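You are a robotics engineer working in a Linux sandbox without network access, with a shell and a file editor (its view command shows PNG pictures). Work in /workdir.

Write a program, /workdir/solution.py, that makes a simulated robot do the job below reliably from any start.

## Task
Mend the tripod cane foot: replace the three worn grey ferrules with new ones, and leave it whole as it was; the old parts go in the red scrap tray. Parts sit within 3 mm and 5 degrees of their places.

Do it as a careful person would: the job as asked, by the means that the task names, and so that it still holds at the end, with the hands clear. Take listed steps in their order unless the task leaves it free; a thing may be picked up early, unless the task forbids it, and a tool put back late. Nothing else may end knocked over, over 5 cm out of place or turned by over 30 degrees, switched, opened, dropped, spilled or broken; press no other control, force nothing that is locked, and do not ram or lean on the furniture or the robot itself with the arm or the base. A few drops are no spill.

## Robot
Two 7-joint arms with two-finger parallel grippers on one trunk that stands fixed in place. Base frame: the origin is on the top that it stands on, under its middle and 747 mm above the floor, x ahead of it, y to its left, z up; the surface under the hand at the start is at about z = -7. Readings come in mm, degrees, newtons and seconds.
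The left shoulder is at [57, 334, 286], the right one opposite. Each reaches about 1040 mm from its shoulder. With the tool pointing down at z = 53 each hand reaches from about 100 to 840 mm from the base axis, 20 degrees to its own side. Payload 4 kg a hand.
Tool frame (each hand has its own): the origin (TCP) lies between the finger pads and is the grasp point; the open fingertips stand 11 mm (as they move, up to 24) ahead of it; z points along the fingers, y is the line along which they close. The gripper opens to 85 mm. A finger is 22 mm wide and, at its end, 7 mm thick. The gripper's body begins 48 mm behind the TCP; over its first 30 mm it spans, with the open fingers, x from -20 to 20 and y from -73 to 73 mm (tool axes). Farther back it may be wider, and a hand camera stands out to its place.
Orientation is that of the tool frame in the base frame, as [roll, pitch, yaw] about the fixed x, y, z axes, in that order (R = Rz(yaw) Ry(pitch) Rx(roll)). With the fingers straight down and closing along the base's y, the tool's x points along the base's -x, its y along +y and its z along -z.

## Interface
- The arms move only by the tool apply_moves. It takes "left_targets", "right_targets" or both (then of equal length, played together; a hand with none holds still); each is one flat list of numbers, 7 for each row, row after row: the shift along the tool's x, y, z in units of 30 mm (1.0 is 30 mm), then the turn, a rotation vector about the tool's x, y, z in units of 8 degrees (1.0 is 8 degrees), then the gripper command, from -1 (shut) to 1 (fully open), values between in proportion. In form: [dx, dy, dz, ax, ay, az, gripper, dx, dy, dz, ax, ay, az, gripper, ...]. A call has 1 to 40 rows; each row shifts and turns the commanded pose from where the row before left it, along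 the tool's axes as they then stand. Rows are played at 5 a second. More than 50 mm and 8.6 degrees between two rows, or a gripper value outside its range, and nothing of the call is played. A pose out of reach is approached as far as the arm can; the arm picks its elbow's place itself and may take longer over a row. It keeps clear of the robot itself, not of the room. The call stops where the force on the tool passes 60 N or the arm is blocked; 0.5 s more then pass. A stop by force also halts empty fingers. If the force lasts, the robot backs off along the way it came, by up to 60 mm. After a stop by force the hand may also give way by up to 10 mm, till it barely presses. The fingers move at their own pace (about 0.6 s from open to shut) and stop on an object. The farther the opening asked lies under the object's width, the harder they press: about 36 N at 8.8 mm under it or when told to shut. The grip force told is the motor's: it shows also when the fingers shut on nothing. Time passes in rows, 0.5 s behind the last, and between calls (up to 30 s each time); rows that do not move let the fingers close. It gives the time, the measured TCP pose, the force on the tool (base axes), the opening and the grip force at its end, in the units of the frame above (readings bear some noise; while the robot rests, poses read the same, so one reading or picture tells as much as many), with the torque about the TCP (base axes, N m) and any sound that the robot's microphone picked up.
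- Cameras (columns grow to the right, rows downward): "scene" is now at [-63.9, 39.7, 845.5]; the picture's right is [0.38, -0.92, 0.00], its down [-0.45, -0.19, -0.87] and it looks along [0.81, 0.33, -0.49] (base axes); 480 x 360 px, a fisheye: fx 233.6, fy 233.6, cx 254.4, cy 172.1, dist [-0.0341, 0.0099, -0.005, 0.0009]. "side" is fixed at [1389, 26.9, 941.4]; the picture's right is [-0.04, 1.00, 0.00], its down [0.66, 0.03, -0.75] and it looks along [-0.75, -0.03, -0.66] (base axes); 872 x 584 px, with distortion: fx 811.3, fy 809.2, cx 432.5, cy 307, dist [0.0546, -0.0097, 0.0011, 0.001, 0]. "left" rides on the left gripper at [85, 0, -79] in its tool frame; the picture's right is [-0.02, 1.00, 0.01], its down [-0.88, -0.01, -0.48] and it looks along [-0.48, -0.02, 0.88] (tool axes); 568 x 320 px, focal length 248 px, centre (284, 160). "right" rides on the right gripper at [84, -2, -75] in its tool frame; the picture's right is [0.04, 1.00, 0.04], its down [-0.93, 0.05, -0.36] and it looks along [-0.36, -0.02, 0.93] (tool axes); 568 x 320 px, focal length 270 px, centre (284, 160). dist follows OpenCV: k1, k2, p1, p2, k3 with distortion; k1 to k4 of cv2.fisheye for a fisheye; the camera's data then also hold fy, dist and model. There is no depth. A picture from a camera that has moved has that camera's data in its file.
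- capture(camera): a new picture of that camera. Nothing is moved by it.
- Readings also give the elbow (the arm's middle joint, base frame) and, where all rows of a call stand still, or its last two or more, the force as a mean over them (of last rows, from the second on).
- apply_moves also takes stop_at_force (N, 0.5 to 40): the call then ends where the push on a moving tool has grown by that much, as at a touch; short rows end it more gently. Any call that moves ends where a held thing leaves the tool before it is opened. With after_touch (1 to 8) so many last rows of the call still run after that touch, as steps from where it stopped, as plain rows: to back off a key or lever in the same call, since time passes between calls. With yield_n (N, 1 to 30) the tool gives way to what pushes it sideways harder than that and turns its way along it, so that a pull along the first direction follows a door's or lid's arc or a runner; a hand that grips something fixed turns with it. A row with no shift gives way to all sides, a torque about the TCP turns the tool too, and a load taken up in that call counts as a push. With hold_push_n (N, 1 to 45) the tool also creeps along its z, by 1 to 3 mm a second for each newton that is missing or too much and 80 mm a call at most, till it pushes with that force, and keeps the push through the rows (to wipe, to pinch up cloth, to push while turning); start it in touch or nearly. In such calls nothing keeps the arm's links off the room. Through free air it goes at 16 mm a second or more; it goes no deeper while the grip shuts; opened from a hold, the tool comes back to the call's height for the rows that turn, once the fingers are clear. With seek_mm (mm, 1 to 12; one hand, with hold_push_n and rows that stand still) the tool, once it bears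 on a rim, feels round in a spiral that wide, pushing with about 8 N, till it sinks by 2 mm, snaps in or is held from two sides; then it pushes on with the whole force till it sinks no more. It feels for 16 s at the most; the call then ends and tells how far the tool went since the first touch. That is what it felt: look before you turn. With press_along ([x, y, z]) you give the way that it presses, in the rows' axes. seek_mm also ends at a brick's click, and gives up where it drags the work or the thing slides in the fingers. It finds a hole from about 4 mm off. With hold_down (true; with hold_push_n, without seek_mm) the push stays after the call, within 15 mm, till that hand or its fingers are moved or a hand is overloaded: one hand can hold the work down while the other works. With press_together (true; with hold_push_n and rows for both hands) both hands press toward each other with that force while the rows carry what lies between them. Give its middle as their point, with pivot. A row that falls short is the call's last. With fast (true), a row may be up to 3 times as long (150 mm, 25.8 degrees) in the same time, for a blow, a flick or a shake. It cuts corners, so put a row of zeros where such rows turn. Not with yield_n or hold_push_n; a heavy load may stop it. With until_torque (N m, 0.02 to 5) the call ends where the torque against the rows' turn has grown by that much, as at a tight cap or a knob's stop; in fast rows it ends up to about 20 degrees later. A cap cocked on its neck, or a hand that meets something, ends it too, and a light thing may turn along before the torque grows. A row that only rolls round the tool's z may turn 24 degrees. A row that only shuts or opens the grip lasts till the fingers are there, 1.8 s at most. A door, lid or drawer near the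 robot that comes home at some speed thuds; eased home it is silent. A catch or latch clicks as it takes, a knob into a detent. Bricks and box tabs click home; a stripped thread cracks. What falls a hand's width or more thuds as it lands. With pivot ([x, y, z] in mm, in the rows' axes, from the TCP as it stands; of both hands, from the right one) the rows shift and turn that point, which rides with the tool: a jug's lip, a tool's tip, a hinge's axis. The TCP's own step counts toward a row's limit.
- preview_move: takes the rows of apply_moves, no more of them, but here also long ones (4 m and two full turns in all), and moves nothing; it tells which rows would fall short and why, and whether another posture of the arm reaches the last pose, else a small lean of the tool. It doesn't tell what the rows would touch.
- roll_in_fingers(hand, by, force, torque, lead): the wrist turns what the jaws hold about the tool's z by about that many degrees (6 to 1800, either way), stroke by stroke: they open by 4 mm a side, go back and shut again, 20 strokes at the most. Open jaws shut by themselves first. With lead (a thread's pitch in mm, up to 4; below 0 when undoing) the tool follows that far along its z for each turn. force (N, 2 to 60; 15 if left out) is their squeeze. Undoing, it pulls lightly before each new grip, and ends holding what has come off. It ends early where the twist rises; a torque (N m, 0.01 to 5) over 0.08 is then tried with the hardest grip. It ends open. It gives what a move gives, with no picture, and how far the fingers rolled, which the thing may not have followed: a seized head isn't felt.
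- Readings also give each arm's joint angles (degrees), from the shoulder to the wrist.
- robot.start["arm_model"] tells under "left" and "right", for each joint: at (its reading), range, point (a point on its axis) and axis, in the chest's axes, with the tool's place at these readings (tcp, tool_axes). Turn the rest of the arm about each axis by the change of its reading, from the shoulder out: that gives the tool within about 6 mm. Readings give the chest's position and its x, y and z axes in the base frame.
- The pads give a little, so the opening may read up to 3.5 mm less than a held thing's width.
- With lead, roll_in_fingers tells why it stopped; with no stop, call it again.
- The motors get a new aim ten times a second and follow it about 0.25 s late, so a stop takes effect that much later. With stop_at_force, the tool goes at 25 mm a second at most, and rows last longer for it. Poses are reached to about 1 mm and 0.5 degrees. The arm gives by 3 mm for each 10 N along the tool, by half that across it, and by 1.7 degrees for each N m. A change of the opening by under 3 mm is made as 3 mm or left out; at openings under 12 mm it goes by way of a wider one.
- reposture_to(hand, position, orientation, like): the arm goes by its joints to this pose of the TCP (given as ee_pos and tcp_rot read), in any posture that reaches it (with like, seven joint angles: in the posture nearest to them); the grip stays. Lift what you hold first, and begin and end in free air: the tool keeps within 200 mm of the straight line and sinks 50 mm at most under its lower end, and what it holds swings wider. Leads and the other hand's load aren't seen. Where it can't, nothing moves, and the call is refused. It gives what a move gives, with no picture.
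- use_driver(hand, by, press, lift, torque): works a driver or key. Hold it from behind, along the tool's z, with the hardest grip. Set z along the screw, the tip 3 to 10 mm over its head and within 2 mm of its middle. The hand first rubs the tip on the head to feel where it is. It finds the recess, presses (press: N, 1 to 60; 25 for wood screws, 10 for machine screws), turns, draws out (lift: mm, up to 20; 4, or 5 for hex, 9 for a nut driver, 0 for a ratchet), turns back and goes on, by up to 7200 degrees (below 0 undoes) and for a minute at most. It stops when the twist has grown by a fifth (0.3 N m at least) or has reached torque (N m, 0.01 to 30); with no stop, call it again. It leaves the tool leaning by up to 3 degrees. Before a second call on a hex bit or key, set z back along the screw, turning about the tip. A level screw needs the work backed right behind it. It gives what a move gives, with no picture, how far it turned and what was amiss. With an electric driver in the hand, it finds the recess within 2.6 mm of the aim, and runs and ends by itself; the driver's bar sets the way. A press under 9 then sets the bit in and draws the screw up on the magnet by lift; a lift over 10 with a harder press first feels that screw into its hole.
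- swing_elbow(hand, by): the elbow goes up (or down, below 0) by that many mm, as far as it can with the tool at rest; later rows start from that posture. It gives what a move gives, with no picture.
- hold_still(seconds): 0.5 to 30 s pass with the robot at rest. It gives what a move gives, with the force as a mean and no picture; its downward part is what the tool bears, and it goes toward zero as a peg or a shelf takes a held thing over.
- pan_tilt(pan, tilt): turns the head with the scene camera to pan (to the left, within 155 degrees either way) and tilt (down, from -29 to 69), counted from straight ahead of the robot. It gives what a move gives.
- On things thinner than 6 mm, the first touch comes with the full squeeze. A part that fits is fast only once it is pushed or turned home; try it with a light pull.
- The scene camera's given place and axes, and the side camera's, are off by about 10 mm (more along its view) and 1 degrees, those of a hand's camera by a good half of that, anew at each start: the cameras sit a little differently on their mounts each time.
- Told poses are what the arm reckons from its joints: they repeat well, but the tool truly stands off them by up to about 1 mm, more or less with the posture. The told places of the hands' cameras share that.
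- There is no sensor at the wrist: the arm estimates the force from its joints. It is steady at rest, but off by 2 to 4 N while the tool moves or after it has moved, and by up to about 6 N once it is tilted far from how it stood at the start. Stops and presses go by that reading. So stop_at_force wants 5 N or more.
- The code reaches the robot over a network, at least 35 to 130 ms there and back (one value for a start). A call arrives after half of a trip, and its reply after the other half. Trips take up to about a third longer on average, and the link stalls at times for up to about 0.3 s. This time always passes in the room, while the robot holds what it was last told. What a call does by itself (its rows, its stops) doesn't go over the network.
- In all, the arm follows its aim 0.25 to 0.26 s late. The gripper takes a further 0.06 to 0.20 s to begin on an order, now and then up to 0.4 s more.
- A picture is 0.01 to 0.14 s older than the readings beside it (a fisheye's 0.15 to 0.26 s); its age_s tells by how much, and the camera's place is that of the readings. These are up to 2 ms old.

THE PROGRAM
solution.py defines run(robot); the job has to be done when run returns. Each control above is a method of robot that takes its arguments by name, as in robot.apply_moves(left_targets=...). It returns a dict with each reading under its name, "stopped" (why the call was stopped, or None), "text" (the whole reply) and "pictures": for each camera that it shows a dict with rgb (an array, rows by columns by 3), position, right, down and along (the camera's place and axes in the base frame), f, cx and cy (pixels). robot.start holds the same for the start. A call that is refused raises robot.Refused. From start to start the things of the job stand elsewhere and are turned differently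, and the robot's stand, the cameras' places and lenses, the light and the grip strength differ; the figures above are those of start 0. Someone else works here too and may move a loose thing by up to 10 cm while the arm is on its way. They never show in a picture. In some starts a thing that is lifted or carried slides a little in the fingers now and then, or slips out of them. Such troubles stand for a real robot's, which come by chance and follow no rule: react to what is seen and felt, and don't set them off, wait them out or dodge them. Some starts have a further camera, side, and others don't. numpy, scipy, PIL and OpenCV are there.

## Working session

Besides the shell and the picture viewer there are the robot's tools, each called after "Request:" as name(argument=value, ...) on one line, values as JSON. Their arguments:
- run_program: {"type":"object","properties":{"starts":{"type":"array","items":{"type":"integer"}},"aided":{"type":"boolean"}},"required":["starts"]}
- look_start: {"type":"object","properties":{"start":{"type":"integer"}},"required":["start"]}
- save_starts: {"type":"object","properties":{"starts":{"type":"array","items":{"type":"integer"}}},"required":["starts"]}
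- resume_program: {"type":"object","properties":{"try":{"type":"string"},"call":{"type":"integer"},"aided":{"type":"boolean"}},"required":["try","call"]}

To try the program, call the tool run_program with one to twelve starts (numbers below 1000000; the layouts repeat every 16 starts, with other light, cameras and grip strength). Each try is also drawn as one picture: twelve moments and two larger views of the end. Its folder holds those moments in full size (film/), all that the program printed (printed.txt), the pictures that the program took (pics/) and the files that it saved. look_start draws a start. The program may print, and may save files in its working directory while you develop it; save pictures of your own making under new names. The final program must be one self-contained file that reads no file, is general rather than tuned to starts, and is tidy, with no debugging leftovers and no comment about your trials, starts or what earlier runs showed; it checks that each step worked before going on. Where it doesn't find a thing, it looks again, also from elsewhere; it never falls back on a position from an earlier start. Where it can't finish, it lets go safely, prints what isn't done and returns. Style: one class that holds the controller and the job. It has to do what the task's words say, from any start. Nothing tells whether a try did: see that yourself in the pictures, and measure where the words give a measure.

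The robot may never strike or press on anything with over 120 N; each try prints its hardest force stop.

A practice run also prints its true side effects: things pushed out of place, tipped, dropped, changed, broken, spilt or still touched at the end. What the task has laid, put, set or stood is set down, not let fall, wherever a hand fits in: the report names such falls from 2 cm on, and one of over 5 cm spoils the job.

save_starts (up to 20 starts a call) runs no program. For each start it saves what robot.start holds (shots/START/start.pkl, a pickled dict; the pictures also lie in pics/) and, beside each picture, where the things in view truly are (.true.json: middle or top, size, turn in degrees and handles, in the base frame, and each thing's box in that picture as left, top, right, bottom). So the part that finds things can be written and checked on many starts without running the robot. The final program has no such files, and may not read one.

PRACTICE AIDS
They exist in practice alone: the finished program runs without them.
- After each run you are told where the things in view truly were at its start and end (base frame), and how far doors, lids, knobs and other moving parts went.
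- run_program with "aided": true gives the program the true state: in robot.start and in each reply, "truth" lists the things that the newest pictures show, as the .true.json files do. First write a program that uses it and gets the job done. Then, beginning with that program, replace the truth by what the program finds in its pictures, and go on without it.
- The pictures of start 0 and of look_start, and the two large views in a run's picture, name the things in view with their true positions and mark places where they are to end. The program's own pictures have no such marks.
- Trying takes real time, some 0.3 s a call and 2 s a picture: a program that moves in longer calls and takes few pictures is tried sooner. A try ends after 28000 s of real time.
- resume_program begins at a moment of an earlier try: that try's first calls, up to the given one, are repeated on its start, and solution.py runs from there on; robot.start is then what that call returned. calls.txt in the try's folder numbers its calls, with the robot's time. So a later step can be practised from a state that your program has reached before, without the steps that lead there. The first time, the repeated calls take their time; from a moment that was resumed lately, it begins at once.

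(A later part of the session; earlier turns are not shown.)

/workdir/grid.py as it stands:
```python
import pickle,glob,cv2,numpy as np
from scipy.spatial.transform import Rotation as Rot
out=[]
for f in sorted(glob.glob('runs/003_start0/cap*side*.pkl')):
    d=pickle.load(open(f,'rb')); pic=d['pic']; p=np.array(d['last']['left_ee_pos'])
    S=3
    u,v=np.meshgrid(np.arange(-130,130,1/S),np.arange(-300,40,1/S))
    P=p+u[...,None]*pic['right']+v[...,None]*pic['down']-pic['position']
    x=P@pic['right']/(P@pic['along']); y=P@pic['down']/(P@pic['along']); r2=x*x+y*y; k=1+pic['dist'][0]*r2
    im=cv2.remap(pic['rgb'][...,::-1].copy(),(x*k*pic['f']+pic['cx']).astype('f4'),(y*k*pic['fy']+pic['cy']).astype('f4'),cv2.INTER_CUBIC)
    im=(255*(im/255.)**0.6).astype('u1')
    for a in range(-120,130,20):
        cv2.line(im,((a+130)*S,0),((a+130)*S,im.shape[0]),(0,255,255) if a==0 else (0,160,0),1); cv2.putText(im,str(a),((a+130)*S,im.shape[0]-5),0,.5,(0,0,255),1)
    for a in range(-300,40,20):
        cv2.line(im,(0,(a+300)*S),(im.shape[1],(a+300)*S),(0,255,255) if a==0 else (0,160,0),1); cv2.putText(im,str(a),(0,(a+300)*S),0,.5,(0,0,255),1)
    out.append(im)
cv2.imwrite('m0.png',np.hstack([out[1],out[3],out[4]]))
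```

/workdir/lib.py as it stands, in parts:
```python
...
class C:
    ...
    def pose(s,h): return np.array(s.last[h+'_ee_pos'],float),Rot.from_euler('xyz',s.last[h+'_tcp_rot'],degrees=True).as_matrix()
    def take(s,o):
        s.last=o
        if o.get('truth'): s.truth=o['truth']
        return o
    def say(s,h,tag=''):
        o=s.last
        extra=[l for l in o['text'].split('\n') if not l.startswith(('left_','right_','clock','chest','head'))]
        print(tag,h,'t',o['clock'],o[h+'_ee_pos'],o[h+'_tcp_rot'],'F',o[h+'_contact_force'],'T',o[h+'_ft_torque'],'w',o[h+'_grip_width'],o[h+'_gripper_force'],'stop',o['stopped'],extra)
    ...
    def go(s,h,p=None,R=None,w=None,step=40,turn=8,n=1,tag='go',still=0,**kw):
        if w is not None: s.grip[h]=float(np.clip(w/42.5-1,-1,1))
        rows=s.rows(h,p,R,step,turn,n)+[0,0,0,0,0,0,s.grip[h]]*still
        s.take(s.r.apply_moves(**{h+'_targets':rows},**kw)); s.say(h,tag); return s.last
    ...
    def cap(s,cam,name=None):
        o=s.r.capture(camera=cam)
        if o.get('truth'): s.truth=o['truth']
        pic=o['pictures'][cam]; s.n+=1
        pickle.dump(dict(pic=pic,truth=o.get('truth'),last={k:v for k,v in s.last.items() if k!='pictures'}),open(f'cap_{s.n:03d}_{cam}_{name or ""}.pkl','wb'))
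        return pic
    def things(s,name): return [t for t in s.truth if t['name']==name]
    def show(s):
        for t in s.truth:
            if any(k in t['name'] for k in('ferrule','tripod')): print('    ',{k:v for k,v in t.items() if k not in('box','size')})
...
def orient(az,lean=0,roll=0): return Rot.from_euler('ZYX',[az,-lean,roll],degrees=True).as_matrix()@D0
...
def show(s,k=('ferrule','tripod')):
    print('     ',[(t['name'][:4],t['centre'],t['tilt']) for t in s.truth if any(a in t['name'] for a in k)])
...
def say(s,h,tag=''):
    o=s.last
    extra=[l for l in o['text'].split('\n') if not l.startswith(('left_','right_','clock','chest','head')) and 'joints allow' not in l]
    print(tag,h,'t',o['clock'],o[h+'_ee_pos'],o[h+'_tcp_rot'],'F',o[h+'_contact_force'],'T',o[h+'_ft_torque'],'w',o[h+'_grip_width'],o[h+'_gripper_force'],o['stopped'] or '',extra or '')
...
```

Request:
run_program(starts=[14], aided=true)

```text
start 14: the program ran to its end; ended at 60 s after 42 calls; force stops 1, the hardest at 63 N; side effects: qc foot was pushed out of place; picture: runs/005_start14/film.png
truly, at the start (base frame, mm): new black ferrule middle [672.0, 157.0, 22.0], turned -28.0 degrees; new black ferrule middle [563.0, 81.0, 22.0], turned 160.0 degrees; new black ferrule middle [416.0, 32.0, 22.0], turned -126.0 degrees; worn grey ferrule middle [586.0, -142.0, 92.0], turned 85.0 degrees; worn grey ferrule middle [601.0, 22.0, 92.0], turned 85.0 degrees; worn grey ferrule middle [452.0, -47.0, 92.0], turned 85.0 degrees; scrap top [515.0, -234.0, 8.0], turned -108.0 degrees; tripod cane foot middle [523.0, -54.0, 53.0], turned 85.0 degrees; cane repair board middle [547.0, -56.0, 14.0], turned 85.0 degrees; red scrap tray middle [515.0,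 -234.0, 19.0], turned -108.0 degrees; blue shorts middle [578.0, 383.0, 26.0], its own corners (two of the hem, then the upper outer ends) [[628.0, 370.0, -5.0], [632.0, 489.0, -5.0], [526.0, 512.0, -1.0], [487.0, 366.0, -3.0]], the middle of its top edge [567.0, 463.0, -5.0], 19% lying open; muscle stimulator middle [289.0, -398.0, 52.0], turned -5.0 degrees; suction unit middle [548.0, -422.0, 52.0], turned -5.0 degrees
truly, at the end (base frame, mm): new black ferrule middle [645.0, 122.0, 23.0], turned -27.0 degrees; new black ferrule middle [536.0, 46.0, 24.0], turned 162.0 degrees; new black ferrule middle [390.0, -2.0, 25.0], turned -126.0 degrees; worn grey ferrule middle [492.0, -253.0, 87.0], turned 107.0 degrees; worn grey ferrule middle [484.0, -94.0, 128.0], turned 93.0 degrees; worn grey ferrule middle [357.0, -166.0, 54.0], turned 93.0 degrees; scrap top [485.0, -274.0, 14.0], turned -106.0 degrees; tripod cane foot middle [437.0, -160.0, 46.0], turned 93.0 degrees; red scrap tray middle [485.0, -274.0, 25.0], turned -106.0 degrees; suction unit middle [548.0, -423.0, 52.0], turned -5.0 degrees; cane repair board middle [520.0, -90.0, 18.0], turned 85.0 degrees; blue shorts middle [578.0, 383.0, 26.0], its own corners (two of the hem, then the upper outer ends) [[628.0, 370.0, -5.0], [632.0, 489.0, -5.0], [526.0, 512.0, -1.0], [487.0, 366.0, -3.0]], the middle of its top edge [567.0, 463.0, -5.0], 19% lying open; muscle stimulator middle [289.0, -399.0, 52.0], turned -5.0 degrees; electrotherapy board middle [410.0, -500.0, -1.0], turned -5.0 degrees; green plug middle [621.0, -531.0, 11.0], turned -85.0 degrees; yellow lead middle [406.0, -539.0, 6.0]
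.9 [576.6, -141.2, 117.4] [178.0, 0.6, -65.2] F [1.6, -2.3, -8.6] T [0.23, -0.16, 0.12] w 33.5 86.2 stopped in row 1 (right hand): the arm was blocked; the commanded pose is now the measured one ['stops so far: 1', 'stopped in row 1 (right hand): the arm was blocked; the commanded pose is now the measured one']
go left t 46.8 [543.4, -48.6, 159.2] [179.7, 19.9, 114.6] F [-1.2, 0.8, -3.2] T [-0.11, -0.2, 0.12] w 0.0 65.3  ['stops so far: 1']
go left t 51.4 [450.0, 250.7, 248.3] [179.6, 0.1, -30.2] F [0.8, -2.1, -4.5] T [0.35, 0.14, 0.11] w 0.0 64.8  ['stops so far: 1']
go right t 53.2 [515.7, -234.3, 148.9] [179.8, -0.5, -18.0] F [0.2, 0.2, -4.8] T [-0.41, -0.24, 0.04] w 34.0 86.9  ['stops so far: 1']
go right t 55.0 [532.6, -237.4, 104.8] [-178.4, -2.0, -18.3] F [-1.8, 0.1, -4.6] T [-0.63, -0.44, 0.06] w 33.5 86.8 stopped in row 5 (right hand): the force on the tool passed its limit at 63 N (the readings are from after the stop); the commanded pose is now the measured one ['stops so far: 2, the hardest at 63 N', 'stopped in row 5 (right hand): the force on the tool passed its limit at 63 N (the readings are from after the stop); the commanded pose is now the measured one']
touch right t 56.3 [533.5, -236.5, 104.9] [-178.5, -2.0, -18.4] F [0.4, -0.7, -0.1] T [-0.38, -0.01, 0.08] w 33.5 86.7 stopped in row 3 (right hand): the force on the tool changed by as much as was asked; the commanded pose now lies on the row's line, as far along as the tool got ['stops so far: 2, the hardest at 63 N', "stopped in row 3 (right hand): the force on the tool changed by as much as was asked; the commanded pose now lies on the row's line, as far along as the tool got"]
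      [('new ', [645.0, 122.0, 23.0], 1), ('new ', [536.0, 46.0, 24.0], 1), ('new ', [390.0, -2.0, 25.0], 1), ('worn', [527.0, -234.0, 91.0], 6), ('worn', [520.0, -71.0, 103.0], 6), ('worn', [382.0, -159.0, 106.0], 6), ('trip', [450.0, -153.0, 62.0], 5)]
go right t 57.4 [532.9, -236.3, 105.4] [-178.0, -1.8, -18.4] F [0.6, -2.0, 1.6] T [0.34, 0.18, 0.07] w 50.4 0.1  ['stops so far: 2, the hardest at 63 N']
go right t 59.3 [533.1, -235.8, 225.1] [-178.0, -1.8, -18.4] F [0.4, 0.0, -0.7] T [-0.22, 0.18, 0.1] w 50.4 0.0  ['stops so far: 2, the hardest at 63 N']
      [('new ', [645.0, 122.0, 23.0], 1), ('new ', [536.0, 46.0, 24.0], 1), ('new ', [390.0, -2.0, 25.0], 1), ('worn', [492.0, -253.0, 87.0], 27), ('worn', [484.0, -94.0, 128.0], 27), ('worn', [357.0, -166.0, 54.0], 27), ('trip', [437.0, -160.0, 46.0], 27)]
```

```bash
cd /workdir; d=$(ls -d runs/* | tail -1); echo $d; cut -c1-300 $d/printed.txt; ls $d/pics/*.png
```

```text
runs/005_start14
      [('new ', [672.0, 157.0, 22.0], 0), ('new ', [563.0, 81.0, 22.0], 0), ('new ', [416.0, 32.0, 22.0], 0), ('worn', [586.0, -142.0, 92.0], 0), ('worn', [601.0, 22.0, 92.0], 0), ('worn', [452.0, -47.0, 92.0], 0), ('trip', [523.0, -54.0, 53.0], 0)]
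go right t 6.8 [586.3, -141.2, 201.9] [-179.9, 0.1, -65.4] F [-0.6, -1.4, 1.2] T [0.2, 0.0, 0.04] w 56.4 0.0  
[20.6, 38.4, 2.1, 70.9, -1.5, 70.6, -83.9]
go left t 11.2 [449.5, 199.7, 301.0] [179.8, 0.0, -30.1] F [-2.3, -0.6, -1.9] T [0.08, -0.44, 0.07] w 0.0 65.5  
go left t 15.7 [545.4, -47.7, 159.5] [179.9, 19.8, 114.9] F [-2.3, 0.2, -0.9] T [-0.02, -0.26, 0.17] w 0.0 65.9  
[41.0, 38.0, 14.1, 84.9, -28.5, 44.5, -127.7]
go left t 17.3 [541.9, -48.2, 70.3] [179.9, 19.9, 114.7] F [-0.7, -0.1, -1.9] T [-0.08, -0.11, 0.22] w 0.0 65.3  
touch left t 19.2 [542.3, -47.7, 64.0] [179.9, 19.8, 114.7] F [-0.5, 1.5, 0.0] T [-0.14, -0.2, 0.18] w 0.0 64.7 stopped in row 6 (left hand): the force on the tool changed by as much as was asked; the commanded pose now lies on the row's line, as far along as the tool got ["stopped in row 6 (left ha
hold left t 22.0 [542.9, -48.2, 63.4] [179.6, 20.3, 114.6] F [-13.6, 11.1, 40.6] T [0.2, 0.21, 0.19] w 0.0 76.5  
['stopped', 'text', 'clock', 'left_ee_pos', 'left_tcp_rot', 'left_contact_force', 'left_mean force', 'left_still pressing with', 'left_ft_torque', 'left_grip_width', 'left_gripper_force', 'left_joint angles', 'left_elbow', 'right_ee_pos', 'right_tcp_rot', 'right_contact_force', 'right_mean force', '
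      [('new ', [672.0, 157.0, 22.0], 0), ('new ', [563.0, 81.0, 22.0], 0), ('new ', [416.0, 32.0, 22.0], 0), ('worn', [586.0, -142.0, 92.0], 0), ('worn', [601.0, 21.0, 92.0], 0), ('worn', [452.0, -47.0, 92.0], 0), ('trip', [523.0, -54.0, 53.0], 0)]
go right t 24.3 [585.5, -142.4, 107.4] [-179.9, 0.1, -65.3] F [-0.4, -0.7, 1.5] T [-0.03, -0.08, 0.11] w 56.4 0.1  
go right t 25.7 [586.5, -142.2, 108.0] [-179.9, 0.1, -65.4] F [-1.3, -1.6, 2.8] T [0.16, -0.19, -0.02] w 33.5 86.5  
      [('new ', [672.0, 157.0, 22.0], 0), ('new ', [563.0, 80.0, 22.0], 0), ('new ', [417.0, 32.0, 22.0], 0), ('worn', [586.0, -142.0, 92.0], 0), ('worn', [602.0, 21.0, 92.0], 0), ('worn', [453.0, -47.0, 92.0], 0), ('trip', [523.0, -54.0, 53.0], 0)]
pull right t 27.2 [586.6, -142.2, 108.0] [-179.9, 0.2, -65.4] F [0.4, -1.0, -5.0] T [0.14, -0.22, -0.02] w 33.5 86.6  
     left t 27.2 [543.4, -48.6, 63.4] [179.6, 20.4, 114.6] F [-13.2, 10.2, 40.0] T [0.21, 0.15, 0.11] w 0.0 76.6  
pull right t 28.4 [586.3, -142.7, 108.0] [-179.9, 0.1, -65.5] F [2.5, -0.9, -9.3] T [0.03, -0.18, -0.06] w 33.5 86.4  
     left t 28.4 [543.8, -49.1, 63.6] [179.6, 20.5, 114.5] F [-13.0, 10.0, 40.1] T [0.21, 0.15, 0.12] w 0.0 76.7  
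pull right t 29.7 [585.7, -142.6, 109.1] [-179.9, -0.2, -65.5] F [3.3, 0.0, -13.2] T [-0.09, -0.33, -0.08] w 33.5 86.6  
     left t 29.7 [543.8, -49.2, 63.9] [179.6, 20.5, 114.5] F [-12.8, 9.9, 40.4] T [0.19, 0.18, 0.11] w 0.0 76.6  
pull right t 30.9 [585.6, -142.6, 109.2] [-179.9, -0.2, -65.5] F [5.3, 0.4, -17.9] T [-0.07, -0.43, -0.08] w 33.5 86.6  
     left t 30.9 [543.8, -49.2, 64.0] [179.6, 20.5, 114.5] F [-13.1, 9.9, 40.5] T [0.19, 0.14, 0.1] w 0.0 76.5  
pull right t 32.1 [585.0, -142.2, 110.5] [-179.8, -0.5, -65.4] F [4.8, 1.4, -20.8] T [-0.04, -0.74, -0.1] w 33.5 86.4  
     left t 32.1 [543.8, -48.9, 64.0] [179.6, 20.5, 114.5] F [-13.2, 10.2, 41.3] T [0.2, 0.18, 0.08] w 0.0 76.5  
pull right t 33.4 [584.8, -141.5, 111.8] [180.0, -0.4, -65.4] F [5.7, 2.6, -24.9] T [-0.11, -0.56, -0.04] w 33.5 86.6  
     left t 33.4 [543.9, -48.7, 64.4] [179.5, 20.5, 114.5] F [-13.3, 10.7, 41.8] T [0.18, 0.15, 0.07] w 0.0 76.8  
pull right t 34.6 [583.8, -140.9, 113.4] [-180.0, -0.3, -65.3] F [5.4, 3.4, -26.9] T [0.02, -0.39, 0.07] w 33.5 86.1  
     left t 34.6 [544.1, -48.6, 64.7] [179.5, 20.4, 114.5] F [-13.0, 11.2, 40.5] T [0.19, 0.14, 0.09] w 0.0 76.7  
pull right t 35.8 [582.8, -140.0, 114.9] [179.8, -0.3, -65.3] F [6.2, 4.1, -28.0] T [-0.06, -0.22, -0.03] w 33.5 86.9  
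     left t 35.8 [544.1, -48.3, 65.2] [179.5, 20.4, 114.5] F [-13.0, 11.0, 40.8] T [0.22, 0.13, 0.08] w 0.0 75.9  
pull right t 37.1 [582.3, -139.4, 116.4] [179.6, -0.3, -65.2] F [4.5, 5.3, -28.1] T [-0.19, -0.5, -0.09] w 33.5 86.4  
     left t 37.1 [544.0, -48.2, 65.4] [179.5, 20.4, 114.5] F [-13.1, 11.3, 41.1] T [0.24, 0.14, 0.08] w 0.0 76.8  
pull right t 38.3 [581.7, -139.3, 116.7] [179.6, -0.2, -65.2] F [5.1, 5.8, -28.9] T [-0.15, -0.58, -0.09] w 33.5 86.9  
     left t 38.3 [544.0, -48.2, 65.6] [179.5, 20.4, 114.5] F [-13.3, 11.6, 41.6] T [0.22, 0.15, 0.06] w 0.0 76.2  
pull right t 39.5 [581.6, -139.0, 117.7] [179.4, -0.2, -65.1] F [3.9, 6.1, -28.9] T [-0.19, -0.76, 0.05] w 33.5 86.8  
     left t 39.5 [544.1, -48.1, 65.8] [179.5, 20.4, 114.5] F [-13.4, 11.7, 41.7] T [0.25, 0.12, 0.09] w 0.0 76.4  
pull right t 40.8 [581.2, -139.0, 118.0] [179.4, -0.1, -65.1] F [4.2, 7.3, -29.2] T [-0.14, -0.83, 0.05] w 33.5 87.0  
     left t 40.8 [544.1, -48.1, 65.9] [179.5, 20.4, 114.5] F [-13.1, 11.7, 41.8] T [0.23, 0.16, 0.07] w 0.0 76.7  
pull right t 42.0 [580.2, -138.6, 119.0] [179.0, -0.1, -65.1] F [4.8, 7.4, -29.0] T [-0.02, -0.63, -0.03] w 33.5 87.3  
     left t 42.0 [544.2, -47.9, 66.4] [179.5, 20.4, 114.5] F [-12.4, 10.5, 40.2] T [0.22, 0.12, 0.07] w 0.0 76.7  
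pull right t 43.2 [579.6, -138.3, 119.8] [178.8, -0.1, -65.0] F [5.7, 7.4, -29.1] T [-0.1, -0.45, -0.05] w 33.5 86.4  
     left t 43.2 [544.3, -47.8, 66.6] [179.5, 20.4, 114.5] F [-12.8, 11.2, 40.9] T [0.19, 0.14, 0.07] w 0.0 76.4  
      [('new ', [672.0, 156.0, 22.0], 0), ('new ', [564.0, 80.0, 22.0], 0), ('new ', [417.0, 32.0, 22.0], 0), ('worn', [580.0, -139.0, 104.0], 5), ('worn', [605.0, 23.0, 92.0], 5), ('worn', [452.0, -37.0, 92.0], 5), ('trip', [523.0, -50.0, 56.0], 5)]
go right t 44.9 [576.6, -141.2, 117.4] [178.0, 0.6, -65.2] F [1.6, -2.3, -8.6] T [0.23, -0.16, 0.12] w 33.5 86.2 stopped in row 1 (right hand): the arm was blocked; the commanded pose is now the measured one ['stops so far: 1', 'stopped in row 1 (right hand): the arm was blocked; the commanded pose 
go left t 46.8 [543.4, -48.6, 159.2] [179.7, 19.9, 114.6] F [-1.2, 0.8, -3.2] T [-0.11, -0.2, 0.12] w 0.0 65.3  ['stops so far: 1']
go left t 51.4 [450.0, 250.7, 248.3] [179.6, 0.1, -30.2] F [0.8, -2.1, -4.5] T [0.35, 0.14, 0.11] w 0.0 64.8  ['stops so far: 1']
go right t 53.2 [515.7, -234.3, 148.9] [179.8, -0.5, -18.0] F [0.2, 0.2, -4.8] T [-0.41, -0.24, 0.04] w 34.0 86.9  ['stops so far: 1']
go right t 55.0 [532.6, -237.4, 104.8] [-178.4, -2.0, -18.3] F [-1.8, 0.1, -4.6] T [-0.63, -0.44, 0.06] w 33.5 86.8 stopped in row 5 (right hand): the force on the tool passed its limit at 63 N (the readings are from after the stop); the commanded pose is now the measured one ['stops so far: 2, the 
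touch right t 56.3 [533.5, -236.5, 104.9] [-178.5, -2.0, -18.4] F [0.4, -0.7, -0.1] T [-0.38, -0.01, 0.08] w 33.5 86.7 stopped in row 3 (right hand): the force on the tool changed by as much as was asked; the commanded pose now lies on the row's line, as far along as the tool got ['stops so far: 2, 
      [('new ', [645.0, 122.0, 23.0], 1), ('new ', [536.0, 46.0, 24.0], 1), ('new ', [390.0, -2.0, 25.0], 1), ('worn', [527.0, -234.0, 91.0], 6), ('worn', [520.0, -71.0, 103.0], 6), ('worn', [382.0, -159.0, 106.0], 6), ('trip', [450.0, -153.0, 62.0], 5)]
go right t 57.4 [532.9, -236.3, 105.4] [-178.0, -1.8, -18.4] F [0.6, -2.0, 1.6] T [0.34, 0.18, 0.07] w 50.4 0.1  ['stops so far: 2, the hardest at 63 N']
go right t 59.3 [533.1, -235.8, 225.1] [-178.0, -1.8, -18.4] F [0.4, 0.0, -0.7] T [-0.22, 0.18, 0.1] w 50.4 0.0  ['stops so far: 2, the hardest at 63 N']
      [('new ', [645.0, 122.0, 23.0], 1), ('new ', [536.0, 46.0, 24.0], 1), ('new ', [390.0, -2.0, 25.0], 1), ('worn', [492.0, -253.0, 87.0], 27), ('worn', [484.0, -94.0, 128.0], 27), ('worn', [357.0, -166.0, 54.0], 27), ('trip', [437.0, -160.0, 46.0], 27)]
runs/005_start14/pics/000_left.png
runs/005_start14/pics/000_right.png
runs/005_start14/pics/000_scene.png
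runs/005_start14/pics/000_side.png
runs/005_start14/pics/010_side.png
runs/005_start14/pics/011_left.png
runs/005_start14/pics/014_side.png
runs/005_start14/pics/015_right.png
runs/005_start14/pics/033_side.png
runs/005_start14/pics/034_right.png
runs/005_start14/pics/037_right.png
runs/005_start14/pics/039_left.png
runs/005_start14/pics/044_right.png
runs/005_start14/pics/046_side.png
runs/005_start14/pics/050_side.png
runs/005_start14/pics/051_right.png
```

```bash
cd /workdir; cat > mos.py <<'E'
import sys,cv2,numpy as np
# usage: mos.py cols scale file[:x0,y0,x1,y1] ...
cols=int(sys.argv[1]); W=int(sys.argv[2]); ims=[]
for a in sys.argv[3:]:
    f,*c=a.split(':'); im=cv2.imread(f)
    if c:
        x0,y0,x1,y1=map(int,c[0].split(',')); im=im[y0:y1,x0:x1]
    im=cv2.resize(im,(W,int(W*im.shape[0]/im.shape[1])),interpolation=cv2.INTER_CUBIC)
    im=(255*(im/255.)**0.75).astype('u1')
    cv2.putText(im,f.split('/')[-1],(4,16),0,.5,(0,255,255),1); ims.append(im)
rows=[]
for i in range(0,len(ims),cols):
    r=ims[i:i+cols]; H=max(x.shape[0] for x in r)
    r=[np.pad(x,((0,H-x.shape[0]),(0,0),(0,0))) for x in r]+[np.zeros((H,W,3),'u1')]*(cols-len(r))
    rows.append(np.hstack(r))
cv2.imwrite('/workdir/m0.png',np.vstack(rows))
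E
cd runs/005_start14/pics; python3 /workdir/mos.py 2 700 014_side.png:200,0,700,450 033_side.png:200,0,700,450 011_left.png 034_right.png
```

```text
(no output)
```

View /workdir/m0.png

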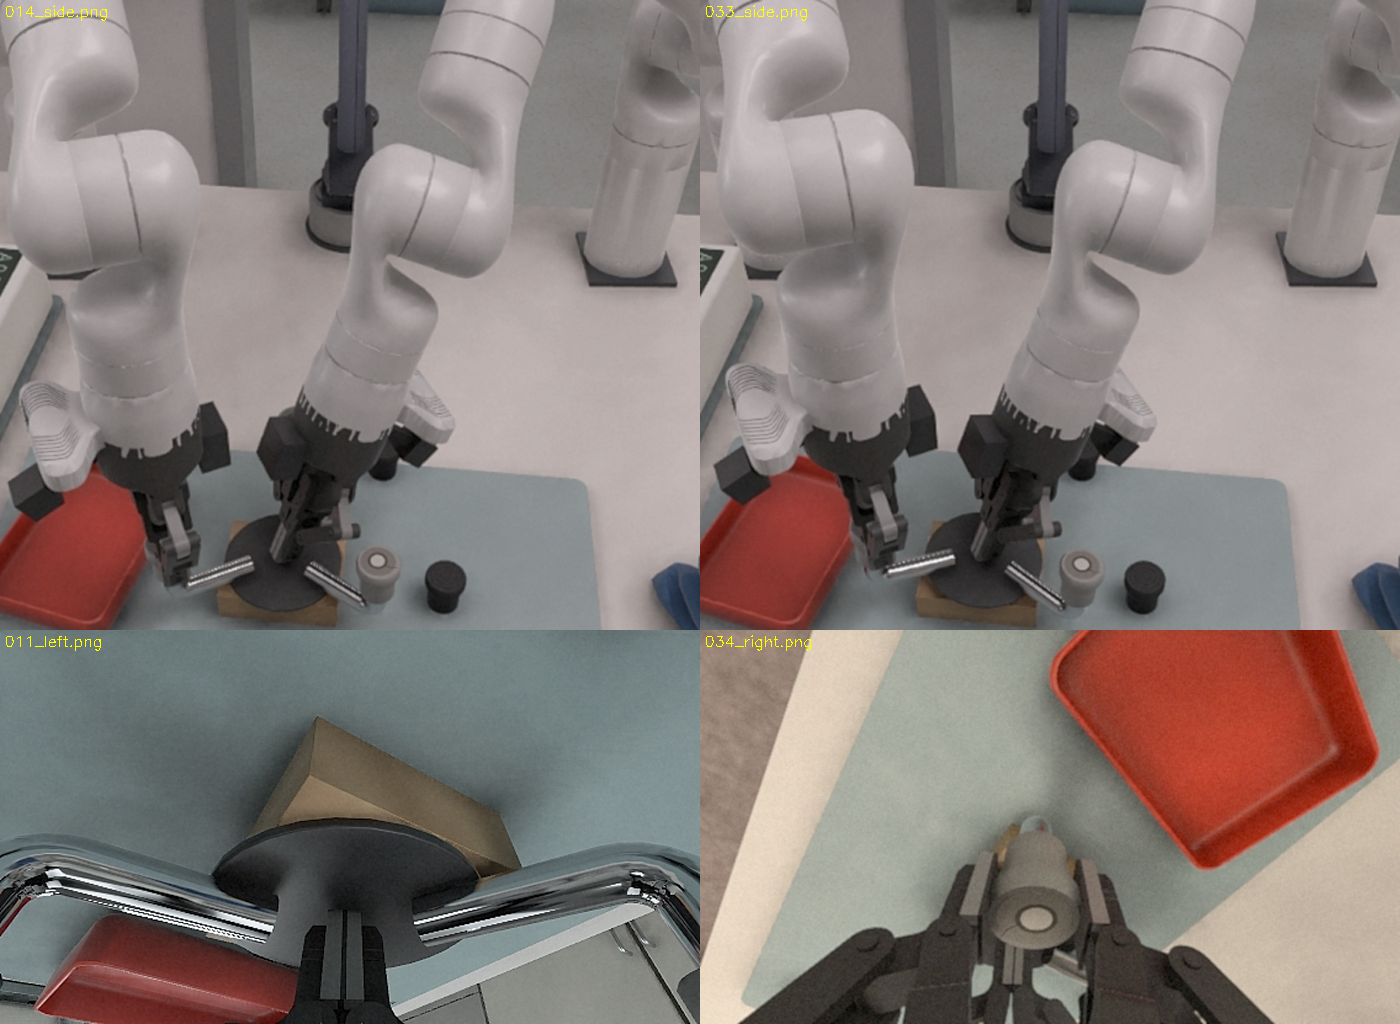

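```bash
cd /workdir; cat > ov.py <<'E'
import pickle,json,cv2,numpy as np
from scipy.spatial import ConvexHull
out=[]
for s in (8,4):
    d=pickle.load(open(f'shots/{s}/start.pkl','rb')); pic=d['pictures']['side']
    T=json.load(open(f'shots/{s}/pics/000_side.true.json'))['things']
    W=np.array([t['centre'][:2]+[t['centre'][2]+18.5] for t in T if 'worn' in t['name']]); hub=W.mean(0)
    def pr(P):
        P=np.atleast_2d(P)-pic['position']; x=P@pic['right']/(P@pic['along']); y=P@pic['down']/(P@pic['along']); k=1+pic['dist'][0]*(x*x+y*y)
        return np.stack([x*k*pic['f']+pic['cx'],y*k*pic['fy']+pic['cy']],1)
    g=pic['rgb'].mean(2).astype('f4'); dog=cv2.GaussianBlur(g,(0,0),2.5)-cv2.GaussianBlur(g,(0,0),5)
    uv=pr(W); best=max(((sum(cv2.getRectSubPix(dog,(1,1),(float(u+a),float(v+b)))[0,0] for u,v in uv),a,b) for a in np.arange(-25,25,.5) for b in np.arange(-25,25,.5))); off=np.array(best[1:]); print(off)
    S=5; c=(pr(hub-[0,0,50])[0]+off).astype(int); o=c-[105,95]
    im=cv2.resize(pic['rgb'][o[1]:o[1]+190,o[0]:o[0]+210,::-1],None,fx=S,fy=S,interpolation=cv2.INTER_CUBIC)
    def draw(P,col=(0,255,255),closed=True): cv2.polylines(im,[np.round((pr(P)+off-o+.5)*S).astype('i4')],closed,col,1)
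    a=np.linspace(0,2*np.pi,40); ring=np.stack([np.cos(a),np.sin(a),0*a],1)
    for w in W:
        e=(w-hub)/95
        for r,z in((6,0),(17,-3),(17,-10),(13,-36)): draw(w+r*ring+[0,0,z])
        draw([hub+30*e+[0,0,-70],hub+95*e+[0,0,-52],w+[0,0,-37]],(0,0,255),False)
    draw(hub+50*ring+[0,0,-73])
    out.append(im)
cv2.imwrite('m0.png',np.hstack(out))
E
python3 ov.py
```

```text
[-1.5 -4.5]
[-2.5 -4. ]
```

View /workdir/m0.png

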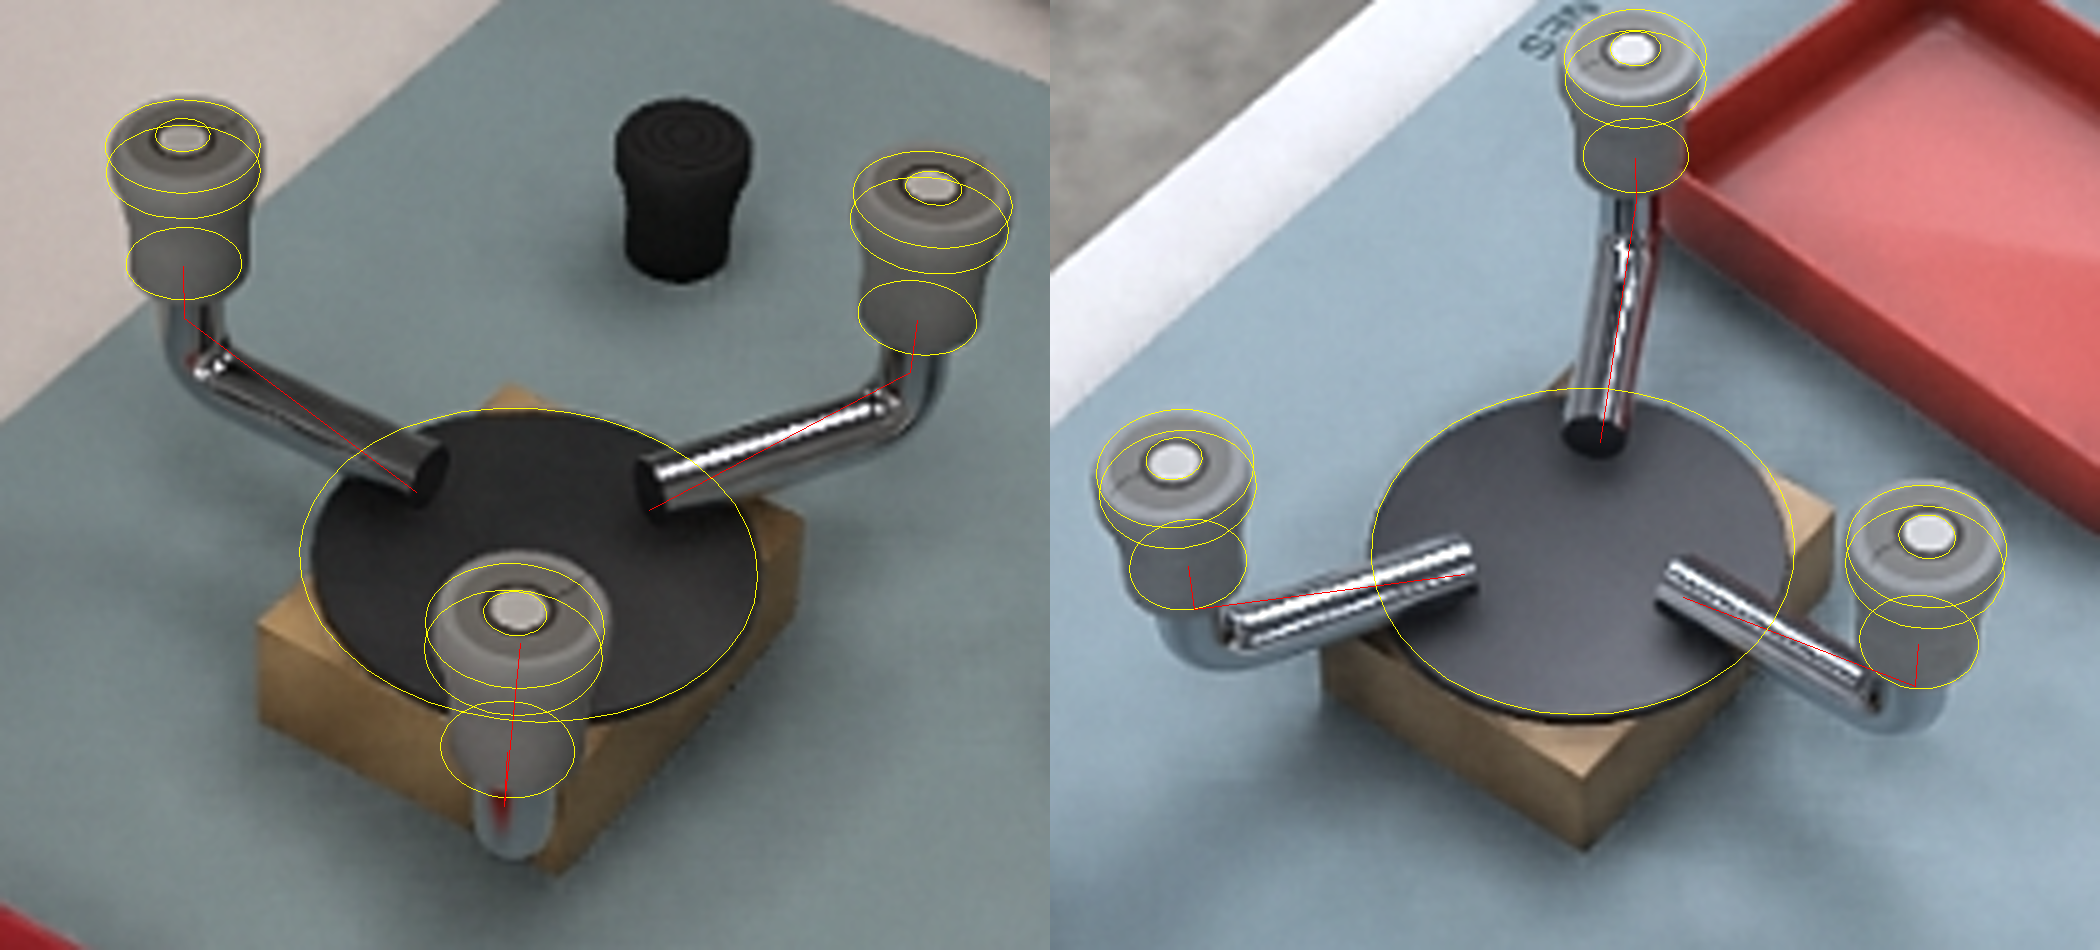

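```bash
cd /workdir; cat > e2.py <<'E'
def run(robot):
    c=C(robot); h='left'
    sd=robot.start['pictures']['side']
    c.go('right',[400,-350,350])
    p=np.array([700,30,330.])
    x=p+[-70,0,80]-sd['position']; x/=np.linalg.norm(x); y=-np.array(sd['right']); z=np.cross(x,y); y=np.cross(z,x)
    if z[2]>0: y,z=-y,-z
    R=Rot.from_matrix(np.stack([x,y,z],1)).as_matrix()
    for a in (-90,-180):
        R2=R@Rot.from_euler('z',a,degrees=True).as_matrix()
        c.go(h,p,R2,w=34); c.cap('side','s0')
    c.go(h,w=85); c.cap('side','s0')
E
cat lib.py e2.py > solution.py
```

```text
(no output)
```

Request:
run_program(starts=[0], aided=true)

```text
start 0: the program ran to its end; ended at 10 s after 7 calls; force stops 0; side effects: none; picture: runs/006_start0/film.png
truly, at the start (base frame, mm): new black ferrule middle [698.0, 190.0, 21.0], turned -128.0 degrees; new black ferrule middle [708.0, 73.0, 21.0], turned 115.0 degrees; new black ferrule middle [504.0, 135.0, 21.0], turned 67.0 degrees; worn grey ferrule middle [617.0, -87.0, 91.0], turned 92.0 degrees; worn grey ferrule middle [612.0, 77.0, 91.0], turned 92.0 degrees; worn grey ferrule middle [473.0, -9.0, 91.0], turned 92.0 degrees; scrap top [607.0, -198.0, 7.0], turned -97.0 degrees; tripod cane foot middle [543.0, -7.0, 52.0], turned 92.0 degrees; red scrap tray middle [607.0, -198.0, 18.0], turned -97.0 degrees; muscle stimulator middle [353.0, -378.0, 51.0], turned 2.0 degrees; cane repair board middle [568.0, -6.0, 13.0], turned 92.0 degrees; suction unit middle [613.0, -370.0, 51.0], turned 2.0 degrees; blue shorts middle [546.0, 433.0, 25.0], its own corners (two of the hem, then the upper outer ends) [[597.0, 426.0, -6.0], [587.0, 545.0, -6.0], [478.0, 555.0, -2.0], [457.0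, 405.0, -4.0]], the middle of its top edge [525.0, 511.0, -6.0], 19% lying open
truly, at the end (base frame, mm): new black ferrule middle [698.0, 190.0, 21.0], turned -128.0 degrees; new black ferrule middle [708.0, 73.0, 21.0], turned 115.0 degrees; new black ferrule middle [504.0, 135.0, 21.0], turned 67.0 degrees; worn grey ferrule middle [617.0, -87.0, 91.0], turned 92.0 degrees; worn grey ferrule middle [612.0, 77.0, 91.0], turned 92.0 degrees; worn grey ferrule middle [473.0, -9.0, 91.0], turned 92.0 degrees; scrap top [607.0, -198.0, 7.0], turned -97.0 degrees; muscle stimulator middle [353.0, -378.0, 51.0], turned 2.0 degrees; tripod cane foot middle [543.0, -7.0, 52.0], turned 92.0 degrees; cane repair board middle [568.0, -6.0, 13.0], turned 92.0 degrees; suction unit middle [613.0, -370.0, 51.0], turned 2.0 degrees; green plug middle [284.0, -459.0, 10.0], turned 24.0 degrees; electrotherapy board middle [486.0, -464.0, -2.0], turned 2.0 degrees; yellow lead middle [487.0, -503.0, 5.0]; black lead middle [478.0, -519.0, 8.0]; green lead middle [479.0, -522.0, 9.0]
go right t 2.1 [399.9, -350.5, 350.0] [179.9, 0.0, -180.0] F [0.7, 1.6, 1.0] T [-0.14, 0.08, 0.01] w 85.2 0.1  
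go left t 5.2 [700.8, 29.7, 330.0] [-145.0, 1.2, -89.3] F [0.0, -1.0, -0.2] T [0.03, 0.21, 0.12] w 34.0 0.0  
go left t 8.2 [699.1, 30.5, 330.9] [-178.3, -35.2, -0.6] F [0.2, -1.8, -1.2] T [0.23, 0.06, 0.22] w 34.0 0.1  
go left t 9.6 [699.9, 30.4, 329.7] [-178.5, -35.2, -0.4] F [0.1, -1.7, -0.9] T [0.17, 0.1, 0.21] w 85.2 0.2
```

```bash
cd /workdir; d=$(ls -d runs/* | tail -1); sed -i "s#runs/003_start0#$d#; s#\[out\[1\],out\[3\],out\[4\]\]#out#" grid.py; python3 grid.py
```

```text
(no output)
```

View /workdir/m0.png

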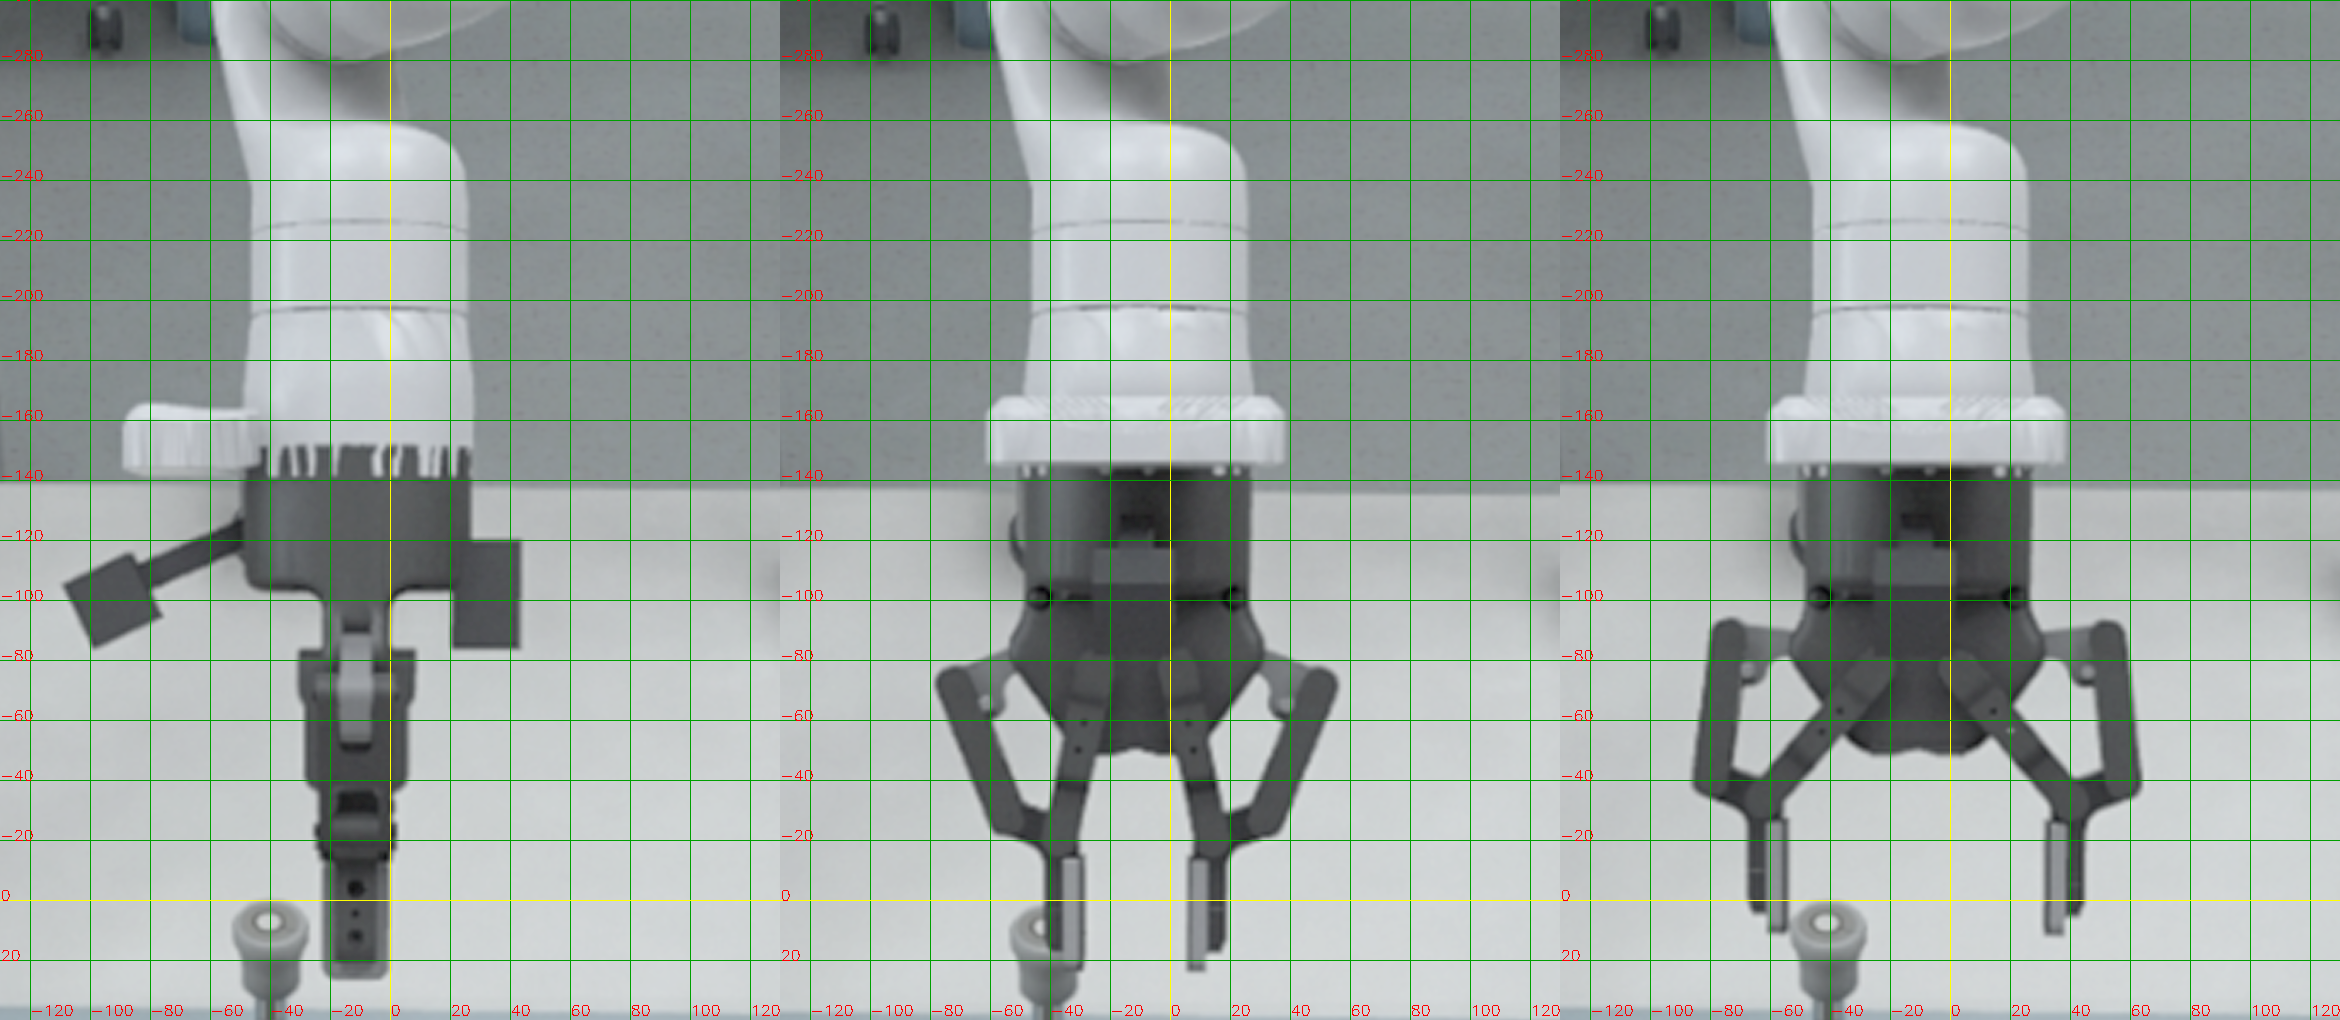

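```bash
cd /workdir; cat > e4.py <<'E'
def run(robot):
    c=C(robot); c.show()
    W=sorted([np.array(t['centre']) for t in c.things('worn grey ferrule')],key=lambda p:p[1])
    hub=np.mean(W,0); p=W[0]; az=np.degrees(np.arctan2(*(p-hub)[1::-1])); e=(p-hub)/95; top=p+[0,0,18.7]
    Rw=orient(az,-20); g=top-[0,0,7]-4*Rw[:,2]
    c.go('right',g+[0,0,60]+40*e,Rw,w=56); print(c.last['right_joint angles'])
    c.go('left',[450,200,300],orient(-30),w=32)
    Rh=orient(az+180,-35); q=top-30*e-[0,0,64]-19*Rh[:,2]
    c.go('left',q+[0,0,100],Rh); print(c.last['left_joint angles'])
    c.go('left',q+[0,0,20],Rh,step=20)
    c.go('left',q,Rh,step=5,stop_at_force=8)
    c.go('left',w=0)
    c.cap('side'); c.show(); c.cap('left')
    h='right'
    c.go(h,g+[0,0,40],Rw,step=15)
    c.go(h,g,Rw,step=10); c.go(h,w=0); c.cap('side'); c.cap(h); c.show()
    for i in range(8):
        n=3
        o=robot.apply_moves(left_targets=c.rows('left',c.pose('left')[0]+[0,0,-2],n=n),right_targets=c.rows(h,c.pose(h)[0]+[0,0,3],n=n)); c.take(o)
        c.say(h,'pull'); c.say('left','    ')
        if o['stopped'] or (i>2 and o['right_contact_force'][2]>-6): break
    c.cap('side'); c.show(); c.cap(h); print(c.last['right_joint angles'])
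E
cat lib.py e4.py > solution.py
cat > last.sh <<'E'
d=$(ls -d /workdir/runs/* | tail -1); echo $d; cut -c1-${1:-260} $d/printed.txt; ls $d/pics | grep png | tr '\n' ' '
E
chmod +x last.sh
```

```text
(no output)
```

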